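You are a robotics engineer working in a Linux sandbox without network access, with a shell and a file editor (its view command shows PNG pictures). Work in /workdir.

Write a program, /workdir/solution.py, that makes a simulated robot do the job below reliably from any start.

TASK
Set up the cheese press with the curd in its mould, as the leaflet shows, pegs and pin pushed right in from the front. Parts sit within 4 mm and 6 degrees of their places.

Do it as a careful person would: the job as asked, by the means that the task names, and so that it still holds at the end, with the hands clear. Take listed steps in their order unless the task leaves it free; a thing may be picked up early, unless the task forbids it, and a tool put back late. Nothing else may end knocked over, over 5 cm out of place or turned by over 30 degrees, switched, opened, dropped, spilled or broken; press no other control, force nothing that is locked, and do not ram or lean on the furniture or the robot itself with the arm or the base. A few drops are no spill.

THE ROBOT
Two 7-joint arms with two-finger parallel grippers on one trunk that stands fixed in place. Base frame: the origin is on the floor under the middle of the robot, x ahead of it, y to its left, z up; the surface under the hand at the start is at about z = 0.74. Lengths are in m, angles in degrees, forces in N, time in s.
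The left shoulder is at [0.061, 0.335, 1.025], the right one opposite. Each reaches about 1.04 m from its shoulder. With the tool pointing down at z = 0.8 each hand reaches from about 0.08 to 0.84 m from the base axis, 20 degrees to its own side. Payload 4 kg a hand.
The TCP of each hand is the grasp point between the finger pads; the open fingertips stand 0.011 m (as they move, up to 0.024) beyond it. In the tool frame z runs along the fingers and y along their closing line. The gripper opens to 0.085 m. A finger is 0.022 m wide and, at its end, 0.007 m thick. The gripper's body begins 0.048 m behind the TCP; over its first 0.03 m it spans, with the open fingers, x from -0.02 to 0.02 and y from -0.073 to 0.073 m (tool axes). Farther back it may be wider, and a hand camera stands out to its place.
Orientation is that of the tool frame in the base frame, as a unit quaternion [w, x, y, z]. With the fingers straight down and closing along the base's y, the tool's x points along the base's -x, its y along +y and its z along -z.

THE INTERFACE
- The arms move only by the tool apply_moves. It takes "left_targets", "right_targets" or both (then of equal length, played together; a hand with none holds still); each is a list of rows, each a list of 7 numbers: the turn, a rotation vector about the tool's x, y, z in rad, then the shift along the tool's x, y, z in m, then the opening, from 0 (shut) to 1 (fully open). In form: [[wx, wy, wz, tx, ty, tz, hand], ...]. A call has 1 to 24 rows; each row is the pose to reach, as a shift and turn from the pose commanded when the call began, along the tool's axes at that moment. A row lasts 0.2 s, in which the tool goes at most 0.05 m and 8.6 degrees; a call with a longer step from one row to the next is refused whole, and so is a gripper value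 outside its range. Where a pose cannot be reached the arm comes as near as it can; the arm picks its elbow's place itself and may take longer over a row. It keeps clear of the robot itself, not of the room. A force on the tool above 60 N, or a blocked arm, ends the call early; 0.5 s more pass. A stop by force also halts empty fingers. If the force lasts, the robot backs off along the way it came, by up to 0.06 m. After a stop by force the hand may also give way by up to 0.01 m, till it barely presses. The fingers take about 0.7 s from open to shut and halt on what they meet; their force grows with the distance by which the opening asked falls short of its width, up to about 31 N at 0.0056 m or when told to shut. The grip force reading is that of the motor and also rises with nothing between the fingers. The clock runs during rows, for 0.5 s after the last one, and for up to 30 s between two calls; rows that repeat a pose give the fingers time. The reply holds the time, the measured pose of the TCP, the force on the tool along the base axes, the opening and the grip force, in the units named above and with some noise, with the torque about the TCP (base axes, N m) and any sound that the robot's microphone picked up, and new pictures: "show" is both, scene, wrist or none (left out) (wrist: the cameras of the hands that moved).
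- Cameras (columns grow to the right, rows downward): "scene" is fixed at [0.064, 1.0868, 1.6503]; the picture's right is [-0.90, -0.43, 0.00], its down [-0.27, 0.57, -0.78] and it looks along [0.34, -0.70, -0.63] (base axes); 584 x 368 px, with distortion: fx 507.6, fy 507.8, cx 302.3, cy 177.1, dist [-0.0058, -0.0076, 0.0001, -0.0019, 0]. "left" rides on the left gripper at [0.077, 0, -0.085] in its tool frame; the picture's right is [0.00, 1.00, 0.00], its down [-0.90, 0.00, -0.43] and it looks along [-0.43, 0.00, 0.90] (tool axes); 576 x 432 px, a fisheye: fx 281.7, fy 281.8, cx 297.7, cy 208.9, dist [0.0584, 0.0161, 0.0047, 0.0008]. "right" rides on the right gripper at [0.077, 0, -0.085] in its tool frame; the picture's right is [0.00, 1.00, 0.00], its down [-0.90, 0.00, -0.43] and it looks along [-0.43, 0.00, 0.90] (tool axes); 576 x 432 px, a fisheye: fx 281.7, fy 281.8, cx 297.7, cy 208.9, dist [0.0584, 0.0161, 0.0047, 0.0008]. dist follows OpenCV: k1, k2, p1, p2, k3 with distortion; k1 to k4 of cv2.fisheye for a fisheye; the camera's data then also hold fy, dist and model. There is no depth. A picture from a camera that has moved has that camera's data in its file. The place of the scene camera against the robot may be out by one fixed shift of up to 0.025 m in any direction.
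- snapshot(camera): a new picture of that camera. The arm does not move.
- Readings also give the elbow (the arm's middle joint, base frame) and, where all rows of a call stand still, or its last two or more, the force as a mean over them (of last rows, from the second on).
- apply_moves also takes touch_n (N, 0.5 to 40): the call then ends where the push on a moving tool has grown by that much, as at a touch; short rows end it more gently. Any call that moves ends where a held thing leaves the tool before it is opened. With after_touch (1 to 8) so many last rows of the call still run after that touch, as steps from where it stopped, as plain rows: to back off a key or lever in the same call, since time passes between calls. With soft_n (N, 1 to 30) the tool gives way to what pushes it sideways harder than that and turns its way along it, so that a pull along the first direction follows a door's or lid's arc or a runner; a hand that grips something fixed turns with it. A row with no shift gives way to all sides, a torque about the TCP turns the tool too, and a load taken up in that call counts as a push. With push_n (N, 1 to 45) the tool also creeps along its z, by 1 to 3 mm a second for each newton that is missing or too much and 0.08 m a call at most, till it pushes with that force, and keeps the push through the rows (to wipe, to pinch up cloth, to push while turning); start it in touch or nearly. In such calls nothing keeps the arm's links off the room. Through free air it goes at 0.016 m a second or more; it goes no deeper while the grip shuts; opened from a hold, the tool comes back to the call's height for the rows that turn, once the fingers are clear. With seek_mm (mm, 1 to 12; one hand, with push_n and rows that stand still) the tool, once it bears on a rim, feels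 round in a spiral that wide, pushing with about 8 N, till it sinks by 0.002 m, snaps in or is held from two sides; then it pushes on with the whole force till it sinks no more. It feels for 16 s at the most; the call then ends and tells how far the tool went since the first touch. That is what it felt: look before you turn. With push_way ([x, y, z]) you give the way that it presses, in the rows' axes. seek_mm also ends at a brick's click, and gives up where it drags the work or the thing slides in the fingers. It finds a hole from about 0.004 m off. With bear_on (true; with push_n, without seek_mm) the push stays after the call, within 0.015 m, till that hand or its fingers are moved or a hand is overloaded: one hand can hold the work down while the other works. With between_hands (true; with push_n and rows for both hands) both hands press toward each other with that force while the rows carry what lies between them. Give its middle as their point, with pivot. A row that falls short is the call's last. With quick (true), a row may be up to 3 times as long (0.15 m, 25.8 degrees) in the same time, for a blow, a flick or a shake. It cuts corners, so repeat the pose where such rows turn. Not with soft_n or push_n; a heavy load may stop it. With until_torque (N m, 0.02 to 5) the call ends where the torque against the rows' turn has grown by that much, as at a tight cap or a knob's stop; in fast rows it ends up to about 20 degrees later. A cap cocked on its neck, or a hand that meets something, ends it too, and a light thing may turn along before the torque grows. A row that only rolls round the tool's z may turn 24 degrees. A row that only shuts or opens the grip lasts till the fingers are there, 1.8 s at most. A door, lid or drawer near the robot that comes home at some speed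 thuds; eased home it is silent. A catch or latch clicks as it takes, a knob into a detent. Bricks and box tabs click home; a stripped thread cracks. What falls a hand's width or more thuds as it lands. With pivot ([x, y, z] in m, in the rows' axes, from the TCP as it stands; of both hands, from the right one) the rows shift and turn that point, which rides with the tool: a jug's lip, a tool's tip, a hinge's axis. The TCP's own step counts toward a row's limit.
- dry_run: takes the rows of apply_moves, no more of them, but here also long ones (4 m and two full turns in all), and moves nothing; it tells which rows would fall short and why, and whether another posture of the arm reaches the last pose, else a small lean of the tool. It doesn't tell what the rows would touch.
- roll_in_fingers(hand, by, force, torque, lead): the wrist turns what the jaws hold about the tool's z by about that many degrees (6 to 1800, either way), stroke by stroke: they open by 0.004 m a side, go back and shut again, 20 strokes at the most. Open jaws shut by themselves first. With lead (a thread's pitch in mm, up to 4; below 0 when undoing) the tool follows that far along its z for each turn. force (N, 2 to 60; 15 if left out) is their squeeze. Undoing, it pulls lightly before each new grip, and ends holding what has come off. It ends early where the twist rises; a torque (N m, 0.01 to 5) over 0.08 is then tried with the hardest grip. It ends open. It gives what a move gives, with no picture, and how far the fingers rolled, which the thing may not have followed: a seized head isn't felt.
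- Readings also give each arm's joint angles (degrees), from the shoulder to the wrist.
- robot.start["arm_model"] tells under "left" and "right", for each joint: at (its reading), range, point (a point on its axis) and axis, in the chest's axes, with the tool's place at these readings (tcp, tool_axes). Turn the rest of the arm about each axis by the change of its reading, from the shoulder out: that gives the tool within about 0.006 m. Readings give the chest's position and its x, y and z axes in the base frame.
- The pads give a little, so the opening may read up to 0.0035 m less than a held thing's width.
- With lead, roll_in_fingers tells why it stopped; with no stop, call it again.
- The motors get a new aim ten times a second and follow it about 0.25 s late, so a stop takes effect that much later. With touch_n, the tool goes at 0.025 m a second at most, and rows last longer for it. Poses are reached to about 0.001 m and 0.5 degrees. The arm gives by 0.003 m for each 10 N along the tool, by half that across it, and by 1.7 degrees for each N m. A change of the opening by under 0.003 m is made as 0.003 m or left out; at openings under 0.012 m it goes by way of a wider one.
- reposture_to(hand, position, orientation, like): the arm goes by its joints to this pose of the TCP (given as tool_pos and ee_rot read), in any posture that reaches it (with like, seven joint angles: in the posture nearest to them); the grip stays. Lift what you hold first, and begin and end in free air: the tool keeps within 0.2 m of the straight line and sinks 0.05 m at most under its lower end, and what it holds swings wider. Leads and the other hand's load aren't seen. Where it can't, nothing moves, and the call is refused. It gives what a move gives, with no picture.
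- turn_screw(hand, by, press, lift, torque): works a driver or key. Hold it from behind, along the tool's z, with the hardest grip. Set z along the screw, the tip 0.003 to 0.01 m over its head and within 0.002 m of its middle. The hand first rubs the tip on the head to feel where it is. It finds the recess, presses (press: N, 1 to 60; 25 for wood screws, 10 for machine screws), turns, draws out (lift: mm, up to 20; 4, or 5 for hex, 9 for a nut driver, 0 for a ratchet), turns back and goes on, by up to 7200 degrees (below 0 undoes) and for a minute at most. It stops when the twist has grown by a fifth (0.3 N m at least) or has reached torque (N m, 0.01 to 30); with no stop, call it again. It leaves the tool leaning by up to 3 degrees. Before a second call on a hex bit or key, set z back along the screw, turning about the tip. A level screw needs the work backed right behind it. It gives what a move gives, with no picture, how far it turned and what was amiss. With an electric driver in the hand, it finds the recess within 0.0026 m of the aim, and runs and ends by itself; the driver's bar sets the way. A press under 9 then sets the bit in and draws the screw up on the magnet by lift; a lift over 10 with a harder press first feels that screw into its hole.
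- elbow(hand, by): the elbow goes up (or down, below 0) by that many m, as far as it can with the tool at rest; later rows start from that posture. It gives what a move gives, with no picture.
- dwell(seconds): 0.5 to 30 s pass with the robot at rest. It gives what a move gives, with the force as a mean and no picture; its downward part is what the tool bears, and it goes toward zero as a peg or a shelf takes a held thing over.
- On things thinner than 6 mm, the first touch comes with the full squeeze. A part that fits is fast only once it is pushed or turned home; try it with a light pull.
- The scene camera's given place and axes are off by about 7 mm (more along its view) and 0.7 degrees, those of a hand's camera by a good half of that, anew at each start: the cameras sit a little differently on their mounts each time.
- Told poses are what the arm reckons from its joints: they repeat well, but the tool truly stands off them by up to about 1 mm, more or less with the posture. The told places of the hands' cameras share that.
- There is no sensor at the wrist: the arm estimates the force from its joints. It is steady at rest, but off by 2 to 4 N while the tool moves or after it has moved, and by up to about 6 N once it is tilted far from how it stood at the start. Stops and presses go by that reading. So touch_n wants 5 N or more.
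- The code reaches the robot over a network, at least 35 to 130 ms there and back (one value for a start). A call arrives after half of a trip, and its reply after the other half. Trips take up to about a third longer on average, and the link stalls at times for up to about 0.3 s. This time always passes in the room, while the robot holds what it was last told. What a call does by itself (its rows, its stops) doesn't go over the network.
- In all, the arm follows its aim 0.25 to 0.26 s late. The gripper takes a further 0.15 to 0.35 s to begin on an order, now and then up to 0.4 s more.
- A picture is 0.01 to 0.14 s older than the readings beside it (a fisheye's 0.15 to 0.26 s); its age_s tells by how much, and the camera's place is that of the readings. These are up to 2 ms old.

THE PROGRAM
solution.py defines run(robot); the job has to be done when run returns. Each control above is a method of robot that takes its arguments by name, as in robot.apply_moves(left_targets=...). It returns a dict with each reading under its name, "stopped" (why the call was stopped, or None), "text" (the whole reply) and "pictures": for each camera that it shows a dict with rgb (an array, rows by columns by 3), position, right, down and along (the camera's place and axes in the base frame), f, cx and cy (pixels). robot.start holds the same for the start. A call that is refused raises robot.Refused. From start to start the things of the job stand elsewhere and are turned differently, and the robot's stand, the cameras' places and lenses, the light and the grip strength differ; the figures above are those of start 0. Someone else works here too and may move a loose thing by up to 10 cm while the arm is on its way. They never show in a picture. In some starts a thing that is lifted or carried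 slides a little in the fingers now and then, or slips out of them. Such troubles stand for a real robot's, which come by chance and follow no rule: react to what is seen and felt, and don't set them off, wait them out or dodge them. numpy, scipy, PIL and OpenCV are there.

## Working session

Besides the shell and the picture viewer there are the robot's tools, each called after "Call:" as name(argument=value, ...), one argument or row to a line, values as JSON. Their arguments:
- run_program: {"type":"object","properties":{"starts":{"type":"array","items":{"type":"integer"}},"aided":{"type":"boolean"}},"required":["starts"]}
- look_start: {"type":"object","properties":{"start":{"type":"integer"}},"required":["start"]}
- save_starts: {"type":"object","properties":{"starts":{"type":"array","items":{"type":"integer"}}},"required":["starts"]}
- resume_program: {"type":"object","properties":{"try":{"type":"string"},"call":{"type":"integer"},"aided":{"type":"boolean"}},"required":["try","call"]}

Start 0 reads:
time_s: 0.0
left_tool_pos: [0.4456, 0.1123, 1.0815]
left_ee_rot: [0.0, 0.0, 1.0, 0.0]
left_force: [0.0, 0.0, 0.0]
left_torque: [0.0, 0.0, 0.0]
left_grip_width: 0.0852
left_grasp_force: 0.1
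left_joint angles: [10.5, 20.4, -27.9, 77.4, 9.4, 84.5, 142.2]
left_elbow: [0.203, 0.31, 1.4199]
right_tool_pos: [0.429, -0.1659, 1.0994]
right_ee_rot: [0.0, 0.0, 1.0, 0.0]
right_force: [0.0, 0.0, 0.0]
right_torque: [0.0, 0.0, 0.0]
right_grip_width: 0.0852
right_grasp_force: 0.1
right_joint angles: [-9.0, 17.5, -45.7, 81.4, 12.5, 86.3, 143.8]
right_elbow: [0.1791, -0.356, 1.427]
chest position: [-0.0001, 0.0002, 1.0249]
chest axes: [[1.0, 0.0, 0.0], [0.0, 1.0, 0.0], [0.0, 0.0, 1.0]]
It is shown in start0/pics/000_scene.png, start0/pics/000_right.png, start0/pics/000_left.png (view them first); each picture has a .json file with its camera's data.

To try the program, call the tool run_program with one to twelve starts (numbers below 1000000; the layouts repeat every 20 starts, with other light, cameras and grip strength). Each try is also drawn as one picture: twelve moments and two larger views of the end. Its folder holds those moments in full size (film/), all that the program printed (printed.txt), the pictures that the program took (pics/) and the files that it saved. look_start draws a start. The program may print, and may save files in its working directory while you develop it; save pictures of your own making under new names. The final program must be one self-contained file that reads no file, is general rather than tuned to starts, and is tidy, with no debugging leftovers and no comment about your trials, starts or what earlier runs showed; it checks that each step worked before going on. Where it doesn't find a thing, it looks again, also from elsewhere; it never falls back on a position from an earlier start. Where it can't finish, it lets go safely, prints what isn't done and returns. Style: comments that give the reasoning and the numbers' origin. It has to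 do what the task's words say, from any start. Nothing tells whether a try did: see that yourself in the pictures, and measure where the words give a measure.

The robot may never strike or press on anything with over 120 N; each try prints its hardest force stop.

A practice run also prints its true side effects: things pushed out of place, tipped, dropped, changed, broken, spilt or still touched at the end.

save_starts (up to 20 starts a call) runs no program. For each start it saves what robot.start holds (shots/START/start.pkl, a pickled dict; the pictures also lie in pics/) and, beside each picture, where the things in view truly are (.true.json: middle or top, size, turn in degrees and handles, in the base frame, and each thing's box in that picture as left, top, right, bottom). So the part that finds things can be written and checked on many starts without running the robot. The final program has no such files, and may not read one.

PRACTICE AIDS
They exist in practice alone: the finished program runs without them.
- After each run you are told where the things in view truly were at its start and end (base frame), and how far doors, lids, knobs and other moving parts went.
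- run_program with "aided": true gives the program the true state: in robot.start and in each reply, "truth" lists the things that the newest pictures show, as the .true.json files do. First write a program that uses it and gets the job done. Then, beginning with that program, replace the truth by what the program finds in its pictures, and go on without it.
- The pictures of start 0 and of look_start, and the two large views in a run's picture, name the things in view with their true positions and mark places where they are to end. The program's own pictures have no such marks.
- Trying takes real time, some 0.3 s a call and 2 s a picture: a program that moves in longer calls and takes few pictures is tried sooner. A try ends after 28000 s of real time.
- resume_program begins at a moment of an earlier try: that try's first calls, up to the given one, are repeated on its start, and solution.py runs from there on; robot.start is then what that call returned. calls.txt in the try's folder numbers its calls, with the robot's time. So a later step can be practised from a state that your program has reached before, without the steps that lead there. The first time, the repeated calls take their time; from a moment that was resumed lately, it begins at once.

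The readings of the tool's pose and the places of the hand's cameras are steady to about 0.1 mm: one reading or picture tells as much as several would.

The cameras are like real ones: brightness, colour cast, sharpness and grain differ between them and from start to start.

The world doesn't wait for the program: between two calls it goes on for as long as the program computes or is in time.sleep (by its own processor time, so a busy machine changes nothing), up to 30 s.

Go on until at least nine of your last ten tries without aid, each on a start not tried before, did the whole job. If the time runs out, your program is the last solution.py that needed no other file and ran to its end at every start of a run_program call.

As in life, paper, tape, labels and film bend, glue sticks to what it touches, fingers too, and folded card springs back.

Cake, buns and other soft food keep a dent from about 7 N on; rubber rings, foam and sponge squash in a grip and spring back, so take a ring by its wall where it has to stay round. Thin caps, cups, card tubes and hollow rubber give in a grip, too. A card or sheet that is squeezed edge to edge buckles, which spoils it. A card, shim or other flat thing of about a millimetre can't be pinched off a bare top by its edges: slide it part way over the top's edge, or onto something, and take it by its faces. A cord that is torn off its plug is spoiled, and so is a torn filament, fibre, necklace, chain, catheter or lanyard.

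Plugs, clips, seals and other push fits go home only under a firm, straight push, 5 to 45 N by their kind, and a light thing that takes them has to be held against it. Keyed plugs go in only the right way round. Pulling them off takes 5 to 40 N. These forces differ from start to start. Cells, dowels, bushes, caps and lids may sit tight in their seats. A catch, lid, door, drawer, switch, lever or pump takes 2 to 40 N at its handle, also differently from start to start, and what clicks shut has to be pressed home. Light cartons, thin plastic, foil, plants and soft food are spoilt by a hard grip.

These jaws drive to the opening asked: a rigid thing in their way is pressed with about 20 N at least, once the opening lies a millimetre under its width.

```bash
cd /workdir; ls -laR . | head -50; cat start0/pics/*.json; nproc; free -g; python3 -c "import cv2, numpy, scipy; print(cv2.__version__, numpy.__version__, scipy.__version__)"; pip list 2>/dev/null
```

```text
.:
total 16
drwxr-xr-x  4 agent agent 4096 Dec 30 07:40 .
drwxr-xr-x 22 root  root  4096 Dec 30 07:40 ..
drwxr-xr-x  2 agent agent 4096 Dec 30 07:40 pics
drwxr-xr-x  3 agent agent 4096 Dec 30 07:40 start0

./pics:
total 8
drwxr-xr-x 2 agent agent 4096 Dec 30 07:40 .
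drwxr-xr-x 4 agent agent 4096 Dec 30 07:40 ..

./start0:
total 12
drwxr-xr-x 3 agent agent 4096 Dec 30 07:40 .
drwxr-xr-x 4 agent agent 4096 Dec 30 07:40 ..
drwxr-xr-x 2 agent agent 4096 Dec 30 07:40 pics

./start0/pics:
total 1000
drwxr-xr-x 2 agent agent   4096 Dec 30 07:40 .
drwxr-xr-x 3 agent agent   4096 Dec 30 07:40 ..
-rw-r--r-- 1 agent agent    272 Jan  1  1970 000_left.json
-rw-r--r-- 1 agent agent 322871 Jan  1  1970 000_left.png
-rw-r--r-- 1 agent agent    262 Jan  1  1970 000_right.json
-rw-r--r-- 1 agent agent 372879 Jan  1  1970 000_right.png
-rw-r--r-- 1 agent agent    277 Jan  1  1970 000_scene.json
-rw-r--r-- 1 agent agent 301077 Jan  1  1970 000_scene.png
{"position": [0.3689, 0.1126, 1.1649], "right": [0.0007, 1.0, -0.0003], "down": [0.9034, -0.0005, 0.4288], "along": [0.4288, -0.0006, -0.9034], "f": 281.7, "cx": 297.7, "cy": 208.9, "fy": 281.8, "dist": [0.0584, 0.0161, 0.0047, 0.0008], "model": "fisheye", "age_s": 0.174}{"position": [0.352, -0.1657, 1.1845], "right": [0.0, 1.0, 0.0], "down": [0.9031, -0.0001, 0.4295], "along": [0.4295, -0.0, -0.9031], "f": 281.7, "cx": 297.7, "cy": 208.9, "fy": 281.8, "dist": [0.0584, 0.0161, 0.0047, 0.0008], "model": "fisheye", "age_s": 0.206}{"position": [0.064, 1.0868, 1.6503], "right": [-0.9015, -0.4328, 0.0], "down": [-0.2718, 0.566, -0.7783], "along": [0.3369, -0.7016, -0.6279], "f": 507.6, "cx": 302.3, "cy": 177.1, "fy": 507.8, "dist": [-0.0058, -0.0076, 0.0001, -0.0019, 0], "model": "radial", "age_s": 0.093}2
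               total        used        free      shared  buff/cache   available
Mem:               3           0           3           0           0           3
Swap:              0           0           0
4.12.0 2.3.5 1.16.1
```

View /workdir/start0/pics/000_scene.png

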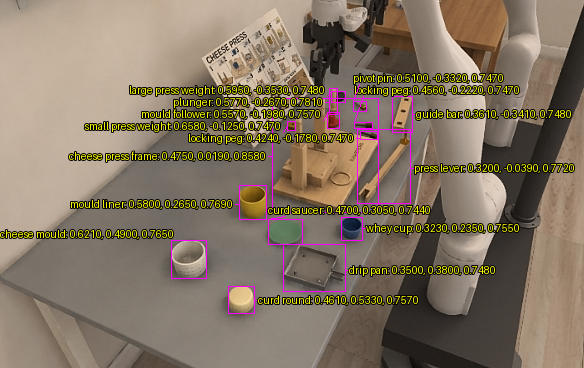

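View /workdir/start0/pics/000_left.png

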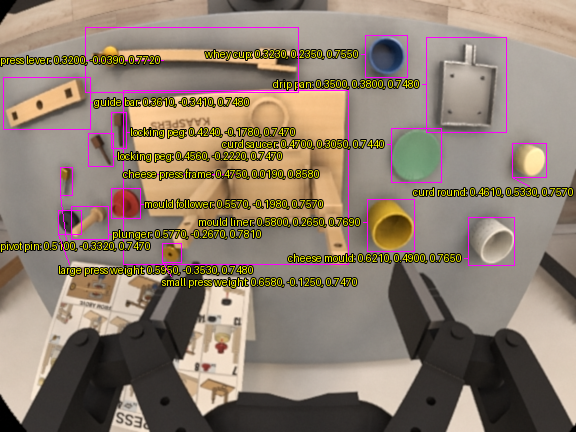

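View /workdir/start0/pics/000_right.png

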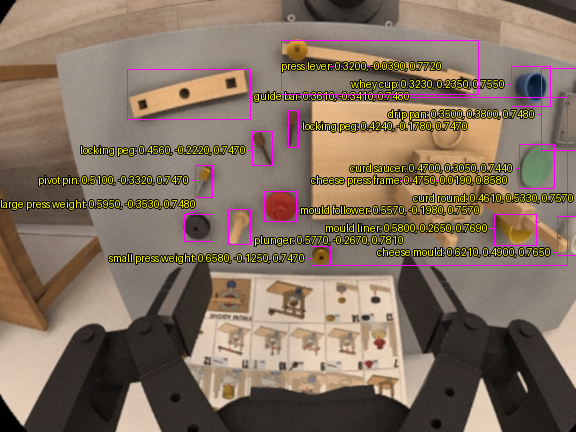

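Call:
save_starts(
  starts=[0,1,2,3,4,5,6,7,8,9,10,11,12,13,14,15,16,17,18,19],
)

```text
shots/0: start.pkl, pics/000_scene.true.json, pics/000_right.true.json, pics/000_left.true.json
shots/1: start.pkl, pics/000_scene.true.json, pics/000_right.true.json, pics/000_left.true.json
shots/2: start.pkl, pics/000_scene.true.json, pics/000_right.true.json, pics/000_left.true.json
shots/3: start.pkl, 
shots/4: start.pkl, pics/000_scene.true.json, pics/000_right.true.json, pics/000_left.true.json
shots/5: start.pkl, pics/000_scene.true.json, pics/000_right.true.json, pics/000_left.true.json
shots/6: start.pkl, pics/000_scene.true.json, pics/000_right.true.json, pics/000_left.true.json
shots/7: start.pkl, pics/000_scene.true.json, pics/000_right.true.json, pics/000_left.true.json
shots/8: start.pkl, pics/000_scene.true.json, pics/000_right.true.json, pics/000_left.true.json
shots/9: start.pkl, 
shots/10: start.pkl, pics/000_scene.true.json, pics/000_right.true.json, pics/000_left.true.json
shots/11: start.pkl, 
shots/12: start.pkl, pics/000_scene.true.json, pics/000_right.true.json, pics/000_left.true.json
shots/13: start.pkl, pics/000_scene.true.json, pics/000_right.true.json, pics/000_left.true.json
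shots/14: start.pkl, 
shots/15: start.pkl, pics/000_scene.true.json, pics/000_right.true.json, pics/000_left.true.json
shots/16: start.pkl, pics/000_scene.true.json, pics/000_right.true.json, pics/000_left.true.json
shots/17: start.pkl, 
shots/18: start.pkl, pics/000_scene.true.json, pics/000_right.true.json, pics/000_left.true.json
shots/19: start.pkl, 
```

Call:
look_start(
  start=1,
)

```text
time_s: 0.0
left_tool_pos: [0.4454, 0.113, 1.0915]
left_ee_rot: [0.0, 0.0, 1.0, 0.0]
left_force: [0.0, 0.0, 0.0]
left_torque: [0.0, 0.0, 0.0]
left_grip_width: 0.0851
left_grasp_force: 0.1
left_joint angles: [10.8, 20.1, -27.6, 75.8, 9.2, 86.2, 142.4]
left_elbow: [0.201, 0.3091, 1.4209]
right_tool_pos: [0.4715, -0.2696, 1.0479]
right_ee_rot: [0.0, -0.001, 1.0, 0.0]
right_force: [0.0, 0.0, 0.0]
right_torque: [0.0, 0.0, 0.0]
right_grip_width: 0.0851
right_grasp_force: 0.0
right_joint angles: [-36.8, 32.8, -75.3, 86.8, 31.7, 84.9, 141.0]
right_elbow: [0.232, -0.471, 1.3821]
chest position: [-0.0001, -0.0002, 1.0248]
chest axes: [[1.0, 0.0004, 0.0], [-0.0004, 1.0, 0.0], [0.0, 0.0, 1.0]]
pictures: runs/002_start1/pics/000_scene.png, runs/002_start1/pics/000_right.png, runs/002_start1/pics/000_left.png
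```

```bash
cd /workdir; ls -R shots/0 shots/3 runs; cat shots/0/pics/000_scene.true.json; echo; python3 -c "
import pickle
d=pickle.load(open('shots/0/start.pkl','rb'))
for k,v in d.items():
    if k=='pictures':
        for c,p in v.items(): print(c,{a:(b if a!='rgb' else b.shape) for a,b in p.items()})
    else: print(k,':',v)
"
```

```text
runs:
002_start1

runs/002_start1:
pics

runs/002_start1/pics:
000_left.json
000_left.png
000_right.json
000_right.png
000_scene.json
000_scene.png

shots/0:
pics
start.pkl

shots/0/pics:
000_left.json
000_left.png
000_left.true.json
000_right.json
000_right.png
000_right.true.json
000_scene.json
000_scene.png
000_scene.true.json

shots/3:
pics
start.pkl

shots/3/pics:
000_left.json
000_left.png
000_right.json
000_right.png
000_scene.json
000_scene.png
{"time_s": 0.0, "things": [{"name": "cheese press frame", "centre": [0.475, 0.019, 0.858], "size": [0.33, 0.195, 0.236], "yaw": -89.0, "tilt": 0, "foot_top_z": [0.74, 0.976], "box": [272, 98, 378, 212]}, {"name": "whey cup", "centre": [0.323, 0.235, 0.755], "size": [0.052, 0.052, 0.031], "yaw": 8.0, "tilt": 0, "foot_top_z": [0.74, 0.771], "box": [341, 217, 362, 240]}, {"name": "drip pan", "centre": [0.35, 0.38, 0.748], "size": [0.098, 0.127, 0.016], "yaw": -86.0, "tilt": 0, "foot_top_z": [0.74, 0.756], "box": [283, 244, 345, 291]}, {"name": "cheese mould", "centre": [0.621, 0.49, 0.765], "size": [0.076, 0.076, 0.05], "yaw": -99.0, "tilt": 0, "foot_top_z": [0.74, 0.79], "box": [171, 240, 206, 278]}, {"name": "mould liner", "centre": [0.58, 0.265, 0.769], "size": [0.068, 0.068, 0.058], "yaw": 130.0, "tilt": 0, "foot_top_z": [0.74, 0.798], "box": [239, 185, 266, 219]}, {"name": "curd round", "centre": [0.461, 0.533, 0.757], "size": [0.054, 0.054, 0.034], "yaw": -132.0, "tilt": 0, "foot_top_z":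 [0.74, 0.774], "box": [228, 286, 254, 313]}, {"name": "mould follower", "centre": [0.557, -0.198, 0.757], "size": [0.056, 0.056, 0.034], "yaw": -173.0, "tilt": 0, "foot_top_z": [0.74, 0.774], "box": [327, 112, 339, 128]}, {"name": "guide bar", "centre": [0.361, -0.341, 0.748], "size": [0.194, 0.034, 0.016], "yaw": 98.0, "tilt": 0, "foot_top_z": [0.74, 0.756], "box": [392, 96, 412, 132]}, {"name": "locking peg", "centre": [0.424, -0.178, 0.747], "size": [0.014, 0.014, 0.056], "yaw": -97.0, "tilt": 90, "foot_top_z": [0.74, 0.754], "box": [360, 131, 377, 139]}, {"name": "locking peg", "centre": [0.456, -0.222, 0.747], "size": [0.014, 0.014, 0.056], "yaw": -68.0, "tilt": 90, "foot_top_z": [0.74, 0.754], "box": [354, 122, 372, 128]}, {"name": "plunger", "centre": [0.577, -0.267, 0.781], "size": [0.03, 0.03, 0.082], "yaw": -113.0, "tilt": 180, "foot_top_z": [0.74, 0.822], "box": [329, 88, 337, 114]}, {"name": "press lever", "centre": [0.32, -0.039, 0.772], "size": [0.305, 0.03, 0.064], "yaw": -96.0, "tilt": 0, "foot_top_z": [0.74, 0.804], "box": [357, 129, 410, 203]}, {"name": "pivot pin", "centre": [0.51, -0.332, 0.747], "size": [0.014, 0.014, 0.059], "yaw": -120.0, "tilt": 90, "foot_top_z": [0.74, 0.754], "box": [353, 101, 366, 111]}, {"name": "large press weight", "centre": [0.595, -0.353, 0.748], "size": [0.048, 0.048, 0.016], "yaw": 118.0, "tilt": 0, "foot_top_z": [0.74, 0.756], "box": [331, 91, 345, 102]}, {"name": "small press weight", "centre": [0.658, -0.125, 0.747], "size": [0.034, 0.034, 0.014], "yaw": -50.0, "tilt": 0, "foot_top_z": [0.74, 0.754], "box": [287, 121, 295, 130]}, {"name": "curd saucer", "centre": [0.47, 0.305, 0.744], "size": [0.086, 0.086, 0.009], "yaw": -90.0, "tilt": 0, "foot_top_z": [0.74, 0.749], "box": [268, 219, 302, 244]}]}
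stopped : None
text : time_s: 0.0
left_tool_pos: [0.4456, 0.1123, 1.0815]
left_ee_rot: [0.0, 0.0, 1.0, 0.0]
left_force: [0.0, 0.0, 0.0]
left_torque: [0.0, 0.0, 0.0]
left_grip_width: 0.0852
left_grasp_force: 0.1
left_joint angles: [10.5, 20.4, -27.9, 77.4, 9.4, 84.5, 142.2]
left_elbow: [0.203, 0.31, 1.4199]
right_tool_pos: [0.429, -0.1659, 1.0994]
right_ee_rot: [0.0, 0.0, 1.0, 0.0]
right_force: [0.0, 0.0, 0.0]
right_torque: [0.0, 0.0, 0.0]
right_grip_width: 0.0852
right_grasp_force: 0.1
right_joint angles: [-9.0, 17.5, -45.7, 81.4, 12.5, 86.3, 143.8]
right_elbow: [0.1791, -0.356, 1.427]
chest position: [-0.0001, 0.0002, 1.0249]
chest axes: [[1.0, 0.0, 0.0], [0.0, 1.0, 0.0], [0.0, 0.0, 1.0]]
time_s : 0.0
left_tool_pos : [0.4456, 0.1123, 1.0815]
left_ee_rot : [0.0, 0.0, 1.0, 0.0]
left_force : [0.0, 0.0, 0.0]
left_torque : [0.0, 0.0, 0.0]
left_grip_width : 0.0852
left_grasp_force : 0.1
left_joint angles : [10.5, 20.4, -27.9, 77.4, 9.4, 84.5, 142.2]
left_elbow : [0.203, 0.31, 1.4199]
right_tool_pos : [0.429, -0.1659, 1.0994]
right_ee_rot : [0.0, 0.0, 1.0, 0.0]
right_force : [0.0, 0.0, 0.0]
right_torque : [0.0, 0.0, 0.0]
right_grip_width : 0.0852
right_grasp_force : 0.1
right_joint angles : [-9.0, 17.5, -45.7, 81.4, 12.5, 86.3, 143.8]
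right_elbow : [0.1791, -0.356, 1.427]
chest position : [-0.0001, 0.0002, 1.0249]
chest axes : [[1.0, 0.0, 0.0], [0.0, 1.0, 0.0], [0.0, 0.0, 1.0]]
scene {'position': array([0.064 , 1.0868, 1.6503]), 'right': array([-0.9015, -0.4328,  0.    ]), 'down': array([-0.2718,  0.566 , -0.7783]), 'along': array([ 0.3369, -0.7016, -0.6279]), 'f': 507.6, 'cx': 302.3, 'cy': 177.1, 'fy': 507.8, 'dist': array([-0.0058, -0.0076,  0.0001, -0.0019,  0.    ]), 'model': 'radial', 'age_s': 0.093, 'rgb': (368, 584, 3)}
right {'position': array([ 0.352 , -0.1657,  1.1845]), 'right': array([0., 1., 0.]), 'down': array([ 9.031e-01, -1.000e-04,  4.295e-01]), 'along': array([ 0.4295, -0.    , -0.9031]), 'f': 281.7, 'cx': 297.7, 'cy': 208.9, 'fy': 281.8, 'dist': array([0.0584, 0.0161, 0.0047, 0.0008]), 'model': 'fisheye', 'age_s': 0.206, 'rgb': (432, 576, 3)}
left {'position': array([0.3689, 0.1126, 1.1649]), 'right': array([ 7.e-04,  1.e+00, -3.e-04]), 'down': array([ 9.034e-01, -5.000e-04,  4.288e-01]), 'along': array([ 4.288e-01, -6.000e-04, -9.034e-01]), 'f': 281.7, 'cx': 297.7, 'cy': 208.9, 'fy': 281.8, 'dist': array([0.0584, 0.0161, 0.0047, 0.0008]), 'model': 'fisheye', 'age_s': 0.174, 'rgb': (432, 576, 3)}
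arm_model : {'left': {'at': [10.5, 20.39, -27.92, 77.4, 9.42, 84.48, 142.22], 'range': [[-175.0, 175.0], [-126.0, 126.0], [-175.0, 175.0], [2.0, 145.0], [-175.0, 175.0], [-117.0, 117.0], [-175.0, 175.0]], 'point': [[0.06, 0.33, -0.1284], [0.061, 0.3353, 0.0], [0.1342, 0.3282, 0.1972], [0.2025, 0.3098, 0.3954], [0.3626, 0.1775, 0.3765], [0.4458, 0.1127, 0.3663], [0.4457, 0.1126, 0.1988]], 'axis': [[0.0, 0.0, -1.0], [0.1822, 0.9833, 0.0], [0.3426, -0.0635, 0.9373], [0.5925, 0.7889, -0.1631], [0.7862, -0.6104, -0.096], [0.6132, 0.7899, -0.0002], [0.0, -0.0002, -1.0]], 'slides': [False, False, False, False, False, False, False], 'tcp': [0.4457, 0.1125, 0.0568], 'tool_axes': [[-1.0, 0.0008, 0.0], [0.0008, 1.0, -0.0002], [0.0, -0.0002, -1.0]]}, 'right': {'at': [-9.03, 17.49, -45.74, 81.37, 12.47, 86.29, 143.81], 'range': [[-175.0, 175.0], [-126.0, 126.0], [-175.0, 175.0], [2.0, 145.0], [-175.0, 175.0], [-117.0, 117.0], [-175.0, 175.0]], 'point': [[0.06, -0.33, -0.1284], [0.0592, -0.3353, 0.0], [0.1206, -0.3515, 0.2007], [0.1795, -0.3564, 0.4027], [0.3438, -0.2285, 0.3906], [0.429, -0.166, 0.3838], [0.429, -0.1659, 0.2164]], 'axis': [[0.0, 0.0, 1.0], [0.157, 0.9876, 0.0], [-0.2969, 0.0472, -0.9538], [-0.5651, 0.7965, 0.2153], [-0.8056, -0.589, 0.0643], [-0.5902, 0.8073, -0.0002], [-0.0004, -0.0001, 1.0]], 'slides': [False, False, False, False, False, False, False], 'tcp': [0.429, -0.1658, 0.0743], 'tool_axes': [[-1.0, 0.0003, -0.0004], [0.0003, 1.0, 0.0001], [0.0004, 0.0001, -1.0]]}}
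```

```bash
cd /workdir; mkdir -p tmp; cat > montage.py <<'E'
import sys, cv2, numpy as np
def montage(files, cols, out, scale=1.0):
    ims=[cv2.imread(f) for f in files]
    h=max(i.shape[0] for i in ims); w=max(i.shape[1] for i in ims)
    rows=(len(ims)+cols-1)//cols
    M=np.zeros((rows*h,cols*w,3),np.uint8)
    for k,i in enumerate(ims):
        M[k//cols*h:k//cols*h+i.shape[0],k%cols*w:k%cols*w+i.shape[1]]=i
    if scale!=1: M=cv2.resize(M,None,fx=scale,fy=scale,interpolation=cv2.INTER_AREA if scale<1 else cv2.INTER_CUBIC)
    cv2.imwrite(out,M)
if __name__=='__main__':
    montage(sys.argv[4:],int(sys.argv[2]),sys.argv[1],float(sys.argv[3]))
E
python3 montage.py tmp/m.png 3 1 shots/{0,1,2,3,4,5,6,7,8}/pics/000_scene.png; python3 montage.py tmp/m2.png 3 1 shots/{9,10,11,12,13,14,15,16,17,18,19}/pics/000_scene.png
```

```text
(no output)
```

View /workdir/tmp/m.png

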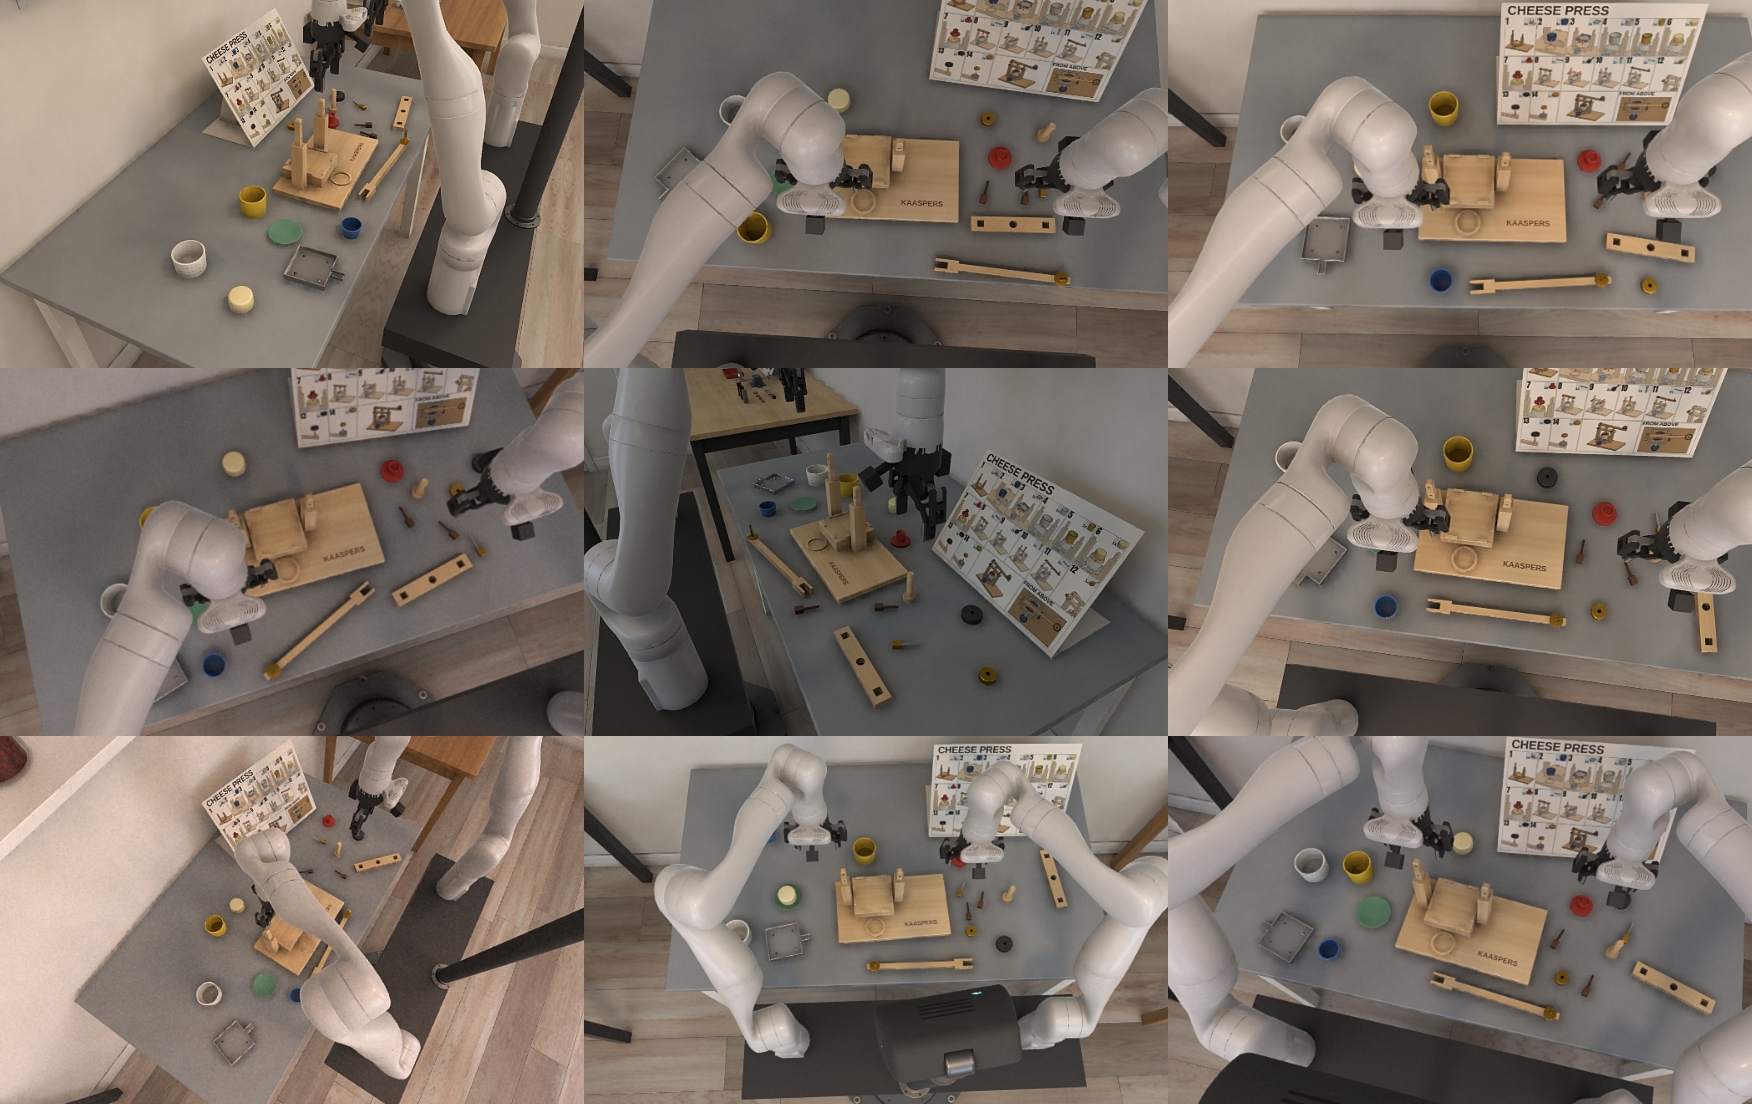

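View /workdir/tmp/m2.png

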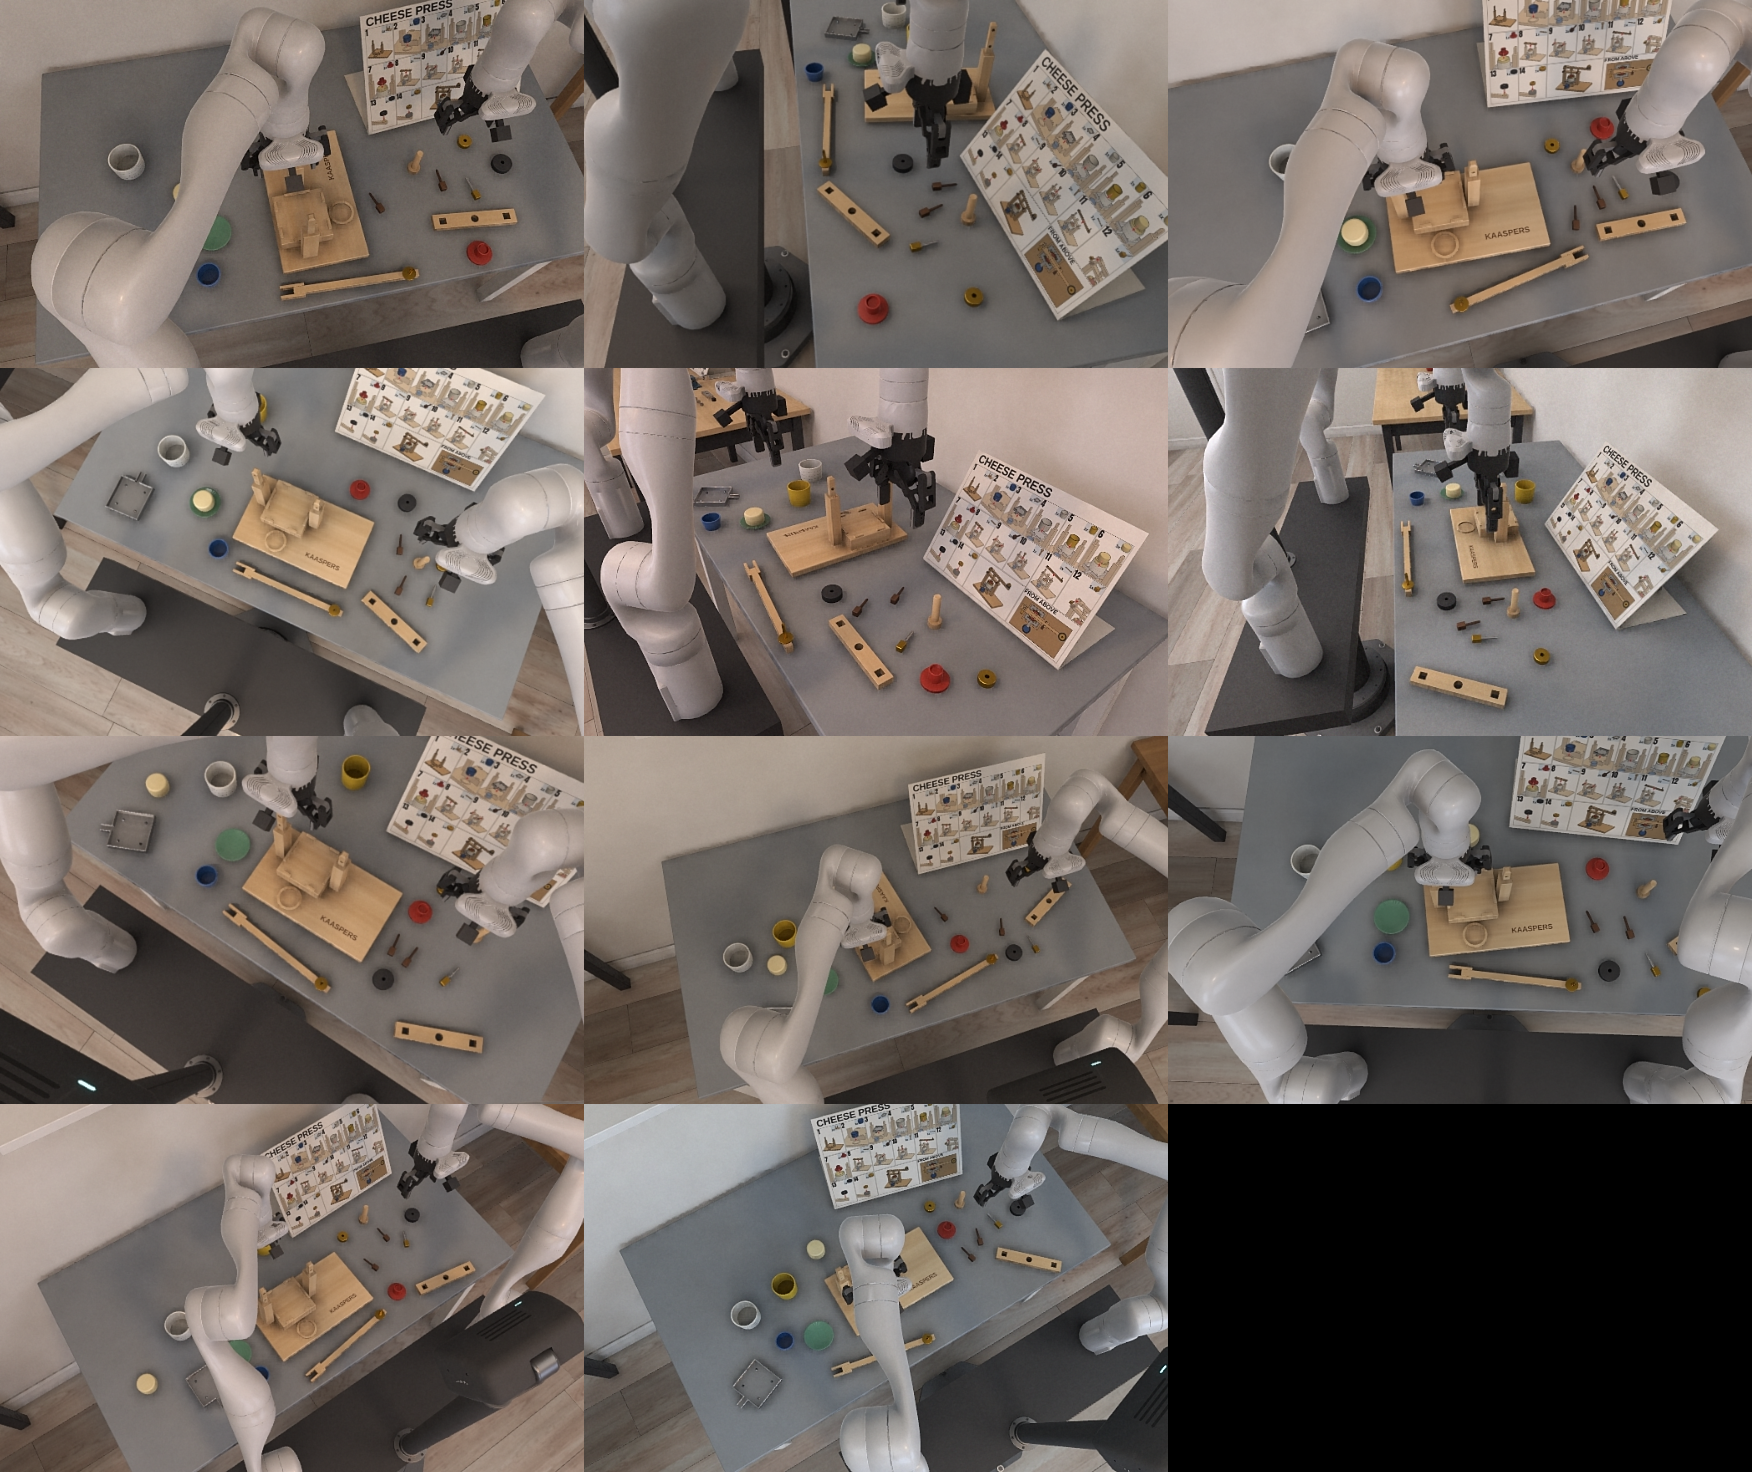

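```bash
cd /workdir; python3 -c "
import json,glob,os,pickle
for s in range(20):
    th={}
    for c in ['scene','left','right']:
        f=f'shots/{s}/pics/000_{c}.true.json'
        if os.path.exists(f):
            for t in json.load(open(f))['things']:
                th[(t['name'],tuple(t['centre']))]=t
    d=pickle.load(open(f'shots/{s}/start.pkl','rb'))
    print('--',s,d['left_tool_pos'],d['right_tool_pos'],d['chest position'],d['chest axes'][0])
    print('  '+'; '.join(f\"{t['name'].split()[-1] if 'weight' not in t['name'] else t['name'][:5]} {t['centre'][0]:.2f},{t['centre'][1]:.2f},{t['centre'][2]:.3f} y{t['yaw']:.0f} t{t['tilt']}\" for t in th.values()))
"; python3 -c "
import json,glob
from collections import defaultdict
S=defaultdict(set)
for f in glob.glob('/workdir/shots/*/pics/*.true.json'):
    for t in json.load(open(f))['things']: S[t['name']].add(tuple(t['size'])); S['keys'].add(tuple(t.keys()))
for k,v in S.items(): print(k,v)
"
```

```text
-- 0 [0.4456, 0.1123, 1.0815] [0.429, -0.1659, 1.0994] [-0.0001, 0.0002, 1.0249] [1.0, 0.0, 0.0]
  frame 0.47,0.02,0.858 y-89 t0; cup 0.32,0.23,0.755 y8 t0; pan 0.35,0.38,0.748 y-86 t0; mould 0.62,0.49,0.765 y-99 t0; liner 0.58,0.27,0.769 y130 t0; round 0.46,0.53,0.757 y-132 t0; follower 0.56,-0.20,0.757 y-173 t0; bar 0.36,-0.34,0.748 y98 t0; peg 0.42,-0.18,0.747 y-97 t90; peg 0.46,-0.22,0.747 y-68 t90; plunger 0.58,-0.27,0.781 y-113 t180; lever 0.32,-0.04,0.772 y-96 t0; pin 0.51,-0.33,0.747 y-120 t90; large 0.59,-0.35,0.748 y118 t0; small 0.66,-0.12,0.747 y-50 t0; saucer 0.47,0.30,0.744 y-90 t0
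-- 1 [0.4454, 0.113, 1.0915] [0.4715, -0.2696, 1.0479] [-0.0001, -0.0002, 1.0248] [1.0, 0.0004, 0.0]
  frame 0.54,0.02,0.858 y-89 t0; cup 0.63,0.28,0.755 y-14 t0; pan 0.50,0.50,0.748 y-127 t0; mould 0.67,0.38,0.765 y-143 t0; liner 0.40,0.31,0.769 y-48 t0; round 0.72,0.15,0.757 y126 t0; follower 0.60,-0.25,0.757 y-95 t0; bar 0.45,-0.28,0.748 y92 t0; peg 0.52,-0.21,0.747 y-103 t90; peg 0.52,-0.31,0.747 y-102 t90; plunger 0.67,-0.35,0.781 y-56 t180; lever 0.34,-0.25,0.772 y-93 t0; pin 0.54,-0.35,0.747 y-89 t90; large 0.55,-0.41,0.748 y25 t0; small 0.70,-0.22,0.747 y-124 t0; saucer 0.52,0.26,0.744 y-90 t0
-- 2 [0.4531, 0.0786, 1.0599] [0.46, -0.2896, 1.1048] [0.0, -0.0001, 1.0246] [1.0, 0.0004, 0.0]
  frame 0.55,-0.07,0.858 y-91 t0; cup 0.36,0.04,0.755 y2 t0; pan 0.44,0.30,0.748 y-92 t0; mould 0.70,0.38,0.765 y-135 t0; liner 0.77,0.04,0.769 y14 t0; round 0.62,0.22,0.757 y-108 t0; follower 0.65,-0.30,0.757 y62 t0; bar 0.44,-0.42,0.748 y-99 t0; peg 0.56,-0.33,0.747 y-126 t90; peg 0.65,-0.39,0.747 y-123 t90; plunger 0.56,-0.43,0.781 y-71 t180; lever 0.36,-0.18,0.772 y-86 t0; pin 0.53,-0.49,0.747 y-112 t90; large 0.63,-0.57,0.748 y-149 t0; small 0.36,-0.41,0.747 y44 t0; saucer 0.52,0.15,0.744 y-90 t0
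-- 3 [0.482, 0.2514, 1.0435] [0.5016, -0.2076, 1.0061] [0.0, 0.0001, 1.025] [1.0, 0.0004, 0.0]
  
-- 4 [0.4526, 0.082, 1.1065] [0.5066, -0.407, 1.0336] [-0.0, -0.0001, 1.0248] [1.0, 0.0004, 0.0]
  frame 0.49,-0.09,0.858 y-87 t0; cup 0.36,0.21,0.755 y-12 t0; pan 0.41,0.39,0.748 y-150 t0; mould 0.56,0.34,0.765 y-62 t0; liner 0.63,0.21,0.769 y78 t0; round 0.72,0.05,0.757 y-17 t0; follower 0.65,-0.11,0.757 y75 t0; bar 0.38,-0.44,0.748 y91 t0; peg 0.34,-0.24,0.747 y-102 t90; peg 0.50,-0.32,0.747 y-115 t90; plunger 0.56,-0.32,0.781 y-77 t180; lever 0.32,-0.05,0.772 y104 t0; pin 0.49,-0.43,0.747 y-114 t90; large 0.66,-0.43,0.748 y-135 t0; small 0.59,-0.57,0.747 y35 t0; leaflet 0.82,-0.38,0.873 y-87 t0
-- 5 [0.4154, 0.198, 1.0751] [0.4115, -0.2046, 1.0841] [0.0001, -0.0, 1.0248] [1.0, 0.0004, 0.0]
  frame 0.50,0.06,0.858 y-90 t0; cup 0.31,0.26,0.755 y59 t0; pan 0.39,0.45,0.748 y-118 t0; mould 0.62,0.53,0.765 y11 t0; liner 0.68,0.16,0.769 y-56 t0; round 0.61,0.30,0.757 y74 t0; follower 0.59,-0.20,0.757 y55 t0; bar 0.40,-0.43,0.748 y-174 t0; peg 0.49,-0.15,0.747 y-97 t90; peg 0.46,-0.26,0.747 y-63 t90; plunger 0.51,-0.32,0.781 y-96 t180; lever 0.33,0.03,0.772 y-90 t0; pin 0.58,-0.32,0.747 y-76 t90; large 0.66,-0.06,0.748 y55 t0; small 0.36,-0.20,0.747 y-75 t0; saucer 0.47,0.30,0.744 y-90 t0
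-- 6 [0.5144, 0.1742, 1.0187] [0.4273, -0.1692, 1.096] [-0.0, -0.0, 1.0248] [1.0, 0.0004, 0.0]
  frame 0.48,0.10,0.858 y-91 t0; cup 0.35,0.33,0.755 y164 t0; pan 0.45,0.55,0.748 y-15 t0; mould 0.61,0.48,0.765 y98 t0; liner 0.74,0.28,0.769 y119 t0; round 0.72,0.17,0.757 y80 t0; follower 0.62,-0.36,0.757 y2 t0; bar 0.35,-0.29,0.748 y47 t0; peg 0.58,-0.10,0.747 y-53 t90; peg 0.45,-0.17,0.747 y-96 t90; plunger 0.51,-0.24,0.781 y-82 t180; lever 0.34,0.11,0.772 y-87 t0; pin 0.61,-0.26,0.747 y-86 t90; large 0.48,-0.37,0.748 y155 t0; small 0.66,-0.08,0.747 y32 t0; saucer 0.47,0.35,0.744 y-90 t0
-- 7 [0.4926, 0.2296, 1.0624] [0.4393, -0.1352, 1.0643] [-0.0001, -0.0, 1.0249] [1.0, 0.0, 0.0]
  frame 0.44,0.04,0.858 y-87 t0; cup 0.70,0.42,0.755 y-78 t0; pan 0.34,0.35,0.748 y11 t0; mould 0.36,0.49,0.765 y-51 t0; liner 0.62,0.12,0.769 y-53 t0; round 0.48,0.36,0.761 y-77 t0; follower 0.60,-0.17,0.757 y49 t0; bar 0.52,-0.46,0.748 y8 t0; peg 0.42,-0.18,0.747 y-90 t90; peg 0.46,-0.23,0.747 y-106 t90; plunger 0.46,-0.31,0.781 y-64 t180; lever 0.26,-0.03,0.772 y90 t0; pin 0.50,-0.17,0.747 y-117 t90; large 0.32,-0.28,0.748 y34 t0; small 0.36,-0.19,0.747 y148 t0; saucer 0.48,0.36,0.744 y-77 t0
-- 8 [0.4446, 0.1176, 1.0826] [0.484, -0.2476, 1.024] [0.0002, -0.0002, 1.0247] [1.0, 0.0004, 0.0]
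  frame 0.43,0.01,0.858 y-94 t0; cup 0.30,0.32,0.755 y-49 t0; pan 0.31,0.46,0.748 y164 t0; mould 0.50,0.44,0.765 y-174 t0; liner 0.52,0.32,0.769 y-99 t0; round 0.65,0.08,0.757 y-132 t0; follower 0.55,-0.25,0.757 y-97 t0; bar 0.39,-0.48,0.748 y-107 t0; peg 0.45,-0.20,0.747 y-111 t90; peg 0.35,-0.29,0.747 y-104 t90; plunger 0.45,-0.34,0.781 y-91 t180; lever 0.28,-0.08,0.772 y-95 t0; pin 0.51,-0.37,0.747 y-107 t90; large 0.59,-0.34,0.748 y169 t0; small 0.36,-0.23,0.747 y-100 t0; leaflet 0.78,-0.20,0.873 y-82 t0
-- 9 [0.4401, 0.1329, 1.0742] [0.4919, -0.2314, 1.0113] [0.0001, 0.0001, 1.0247] [1.0, 0.0004, 0.0]
  
-- 10 [0.5149, 0.1746, 1.0458] [0.4841, -0.2481, 1.0152] [-0.0002, 0.0, 1.0248] [1.0, 0.0, 0.0]
  frame 0.60,0.17,0.858 y172 t0; cup 0.32,0.30,0.755 y-98 t0; pan 0.43,0.52,0.748 y70 t0; mould 0.58,0.54,0.765 y1 t0; liner 0.63,0.41,0.769 y-92 t0; round 0.45,0.36,0.761 y-102 t0; follower 0.37,-0.39,0.757 y-141 t0; bar 0.36,-0.18,0.748 y-56 t0; peg 0.57,-0.14,0.747 y-92 t90; peg 0.53,-0.20,0.747 y-72 t90; plunger 0.60,-0.23,0.781 y-89 t180; lever 0.33,0.09,0.772 y-96 t0; pin 0.49,-0.28,0.747 y-82 t90; large 0.49,-0.06,0.748 y-147 t0; small 0.56,-0.40,0.747 y150 t0; leaflet 0.76,-0.25,0.873 y-81 t0
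-- 11 [0.5022, 0.208, 1.0156] [0.4393, -0.1357, 1.0442] [-0.0002, -0.0001, 1.0246] [1.0, 0.0004, 0.0]
  
-- 12 [0.5177, 0.1654, 1.0166] [0.4632, -0.283, 1.0639] [0.0, 0.0, 1.0248] [1.0, 0.0004, 0.0]
  frame 0.45,0.01,0.858 y-90 t0; cup 0.31,0.19,0.755 y-2 t0; pan 0.35,0.47,0.748 y92 t0; mould 0.50,0.42,0.765 y2 t0; liner 0.70,0.27,0.769 y95 t0; round 0.41,0.28,0.761 y-93 t0; follower 0.62,-0.09,0.757 y-135 t0; bar 0.33,-0.31,0.748 y-109 t0; peg 0.52,-0.24,0.747 y-73 t90; peg 0.42,-0.29,0.747 y-94 t90; plunger 0.49,-0.31,0.781 y-68 t180; lever 0.29,-0.02,0.772 y-90 t0; pin 0.43,-0.37,0.747 y-88 t90; large 0.63,-0.22,0.748 y-160 t0; small 0.52,-0.37,0.747 y-98 t0; saucer 0.41,0.28,0.744 y-93 t0
-- 13 [0.376, -0.011, 1.012] [0.4447, -0.415, 1.0444] [-0.0001, -0.0003, 1.0248] [1.0, 0.0004, 0.0]
  frame 0.52,-0.05,0.858 y175 t0; cup 0.26,0.20,0.755 y-172 t0; pan 0.33,0.35,0.748 y57 t0; mould 0.63,0.32,0.765 y-90 t0; liner 0.53,0.19,0.769 y-151 t0; round 0.37,0.15,0.761 y-60 t0; follower 0.43,-0.55,0.757 y-29 t0; bar 0.35,-0.41,0.748 y-92 t0; peg 0.52,-0.33,0.747 y-63 t90; peg 0.43,-0.31,0.747 y-64 t90; plunger 0.53,-0.44,0.781 y-62 t180; lever 0.26,-0.18,0.772 y-97 t0; pin 0.45,-0.45,0.747 y-68 t90; large 0.39,-0.24,0.748 y151 t0; small 0.51,-0.61,0.747 y-74 t0; saucer 0.37,0.15,0.744 y-60 t0
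-- 14 [0.4546, 0.0715, 1.0319] [0.4804, -0.2525, 1.0183] [-0.0, -0.0, 1.0249] [1.0, 0.0004, 0.0]
  
-- 15 [0.4501, 0.0953, 1.0552] [0.4753, -0.2647, 1.0288] [0.0, 0.0001, 1.0249] [1.0, 0.0004, 0.0]
  frame 0.44,0.01,0.858 y-89 t0; cup 0.32,0.25,0.755 y-35 t0; pan 0.31,0.50,0.748 y-155 t0; mould 0.54,0.37,0.765 y-1 t0; liner 0.74,0.10,0.769 y-45 t0; round 0.45,0.50,0.757 y157 t0; follower 0.53,-0.21,0.757 y37 t0; bar 0.30,-0.39,0.748 y113 t0; peg 0.42,-0.20,0.747 y-83 t90; peg 0.42,-0.25,0.747 y-95 t90; plunger 0.55,-0.35,0.781 y-66 t180; lever 0.26,0.02,0.772 y-96 t0; pin 0.43,-0.35,0.747 y-106 t90; large 0.34,-0.22,0.748 y105 t0; small 0.61,-0.23,0.747 y25 t0; saucer 0.42,0.26,0.744 y-90 t0
-- 16 [0.4363, 0.1461, 1.0931] [0.4592, -0.2911, 1.0961] [-0.0001, -0.0, 1.0247] [1.0, 0.0004, 0.0]
  frame 0.60,0.06,0.858 y11 t0; cup 0.35,0.12,0.755 y44 t0; pan 0.38,0.40,0.748 y-16 t0; mould 0.60,0.47,0.765 y-63 t0; liner 0.63,0.32,0.769 y-6 t0; round 0.55,0.37,0.757 y1 t0; follower 0.46,-0.16,0.757 y100 t0; bar 0.51,-0.47,0.748 y-62 t0; peg 0.57,-0.14,0.747 y-69 t90; peg 0.47,-0.30,0.747 y-108 t90; plunger 0.61,-0.29,0.781 y-81 t180; lever 0.35,-0.10,0.772 y-77 t0; pin 0.40,-0.37,0.747 y-83 t90; large 0.39,-0.30,0.748 y145 t0; small 0.64,-0.45,0.747 y-55 t0; saucer 0.47,0.26,0.744 y-90 t0
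-- 17 [0.448, 0.1032, 1.0371] [0.5429, -0.3638, 1.0042] [-0.0, 0.0, 1.025] [1.0, 0.0004, 0.0]
  
-- 18 [0.5382, 0.075, 1.0231] [0.4273, -0.3359, 1.0948] [-0.0, 0.0001, 1.0248] [1.0, 0.0004, 0.0]
  frame 0.43,-0.00,0.858 y-88 t0; cup 0.32,0.23,0.755 y-118 t0; pan 0.38,0.36,0.748 y-88 t0; mould 0.58,0.35,0.765 y68 t0; liner 0.68,0.00,0.769 y-155 t0; round 0.48,0.51,0.757 y124 t0; follower 0.32,-0.25,0.757 y-179 t0; bar 0.27,-0.40,0.748 y81 t0; peg 0.43,-0.24,0.747 y-76 t90; peg 0.50,-0.34,0.747 y-88 t90; plunger 0.58,-0.32,0.781 y-118 t180; lever 0.26,-0.03,0.772 y-82 t0; pin 0.45,-0.39,0.747 y-117 t90; large 0.50,-0.46,0.748 y143 t0; small 0.56,-0.22,0.747 y76 t0; saucer 0.42,0.26,0.744 y-90 t0
-- 19 [0.4183, 0.1897, 1.1094] [0.4985, -0.2162, 1.0137] [0.0001, 0.0, 1.0248] [1.0, 0.0004, 0.0]
  
cheese press frame {(0.33, 0.195, 0.236)}
keys {('name', 'centre', 'size', 'yaw', 'tilt', 'foot_top_z', 'box'), ('name', 'centre', 'size', 'yaw', 'tilt', 'foot_top_z')}
whey cup {(0.052, 0.052, 0.031)}
drip pan {(0.098, 0.127, 0.016)}
cheese mould {(0.076, 0.076, 0.05)}
mould liner {(0.068, 0.068, 0.058)}
curd round {(0.054, 0.054, 0.034)}
mould follower {(0.056, 0.056, 0.034)}
guide bar {(0.194, 0.034, 0.016)}
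locking peg {(0.014, 0.014, 0.056)}
plunger {(0.03, 0.03, 0.082)}
press lever {(0.305, 0.03, 0.064)}
pivot pin {(0.014, 0.014, 0.059)}
large press weight {(0.048, 0.048, 0.016)}
small press weight {(0.034, 0.034, 0.014)}
leaflet {(0.42, 0.193, 0.265)}
curd saucer {(0.086, 0.086, 0.009)}
```

```bash
cd /workdir; python3 montage.py tmp/m.png 3 1 shots/{1,3,9,11,13,16}/pics/000_left.png shots/{1,3,9}/pics/000_right.png
```

```text
(no output)
```

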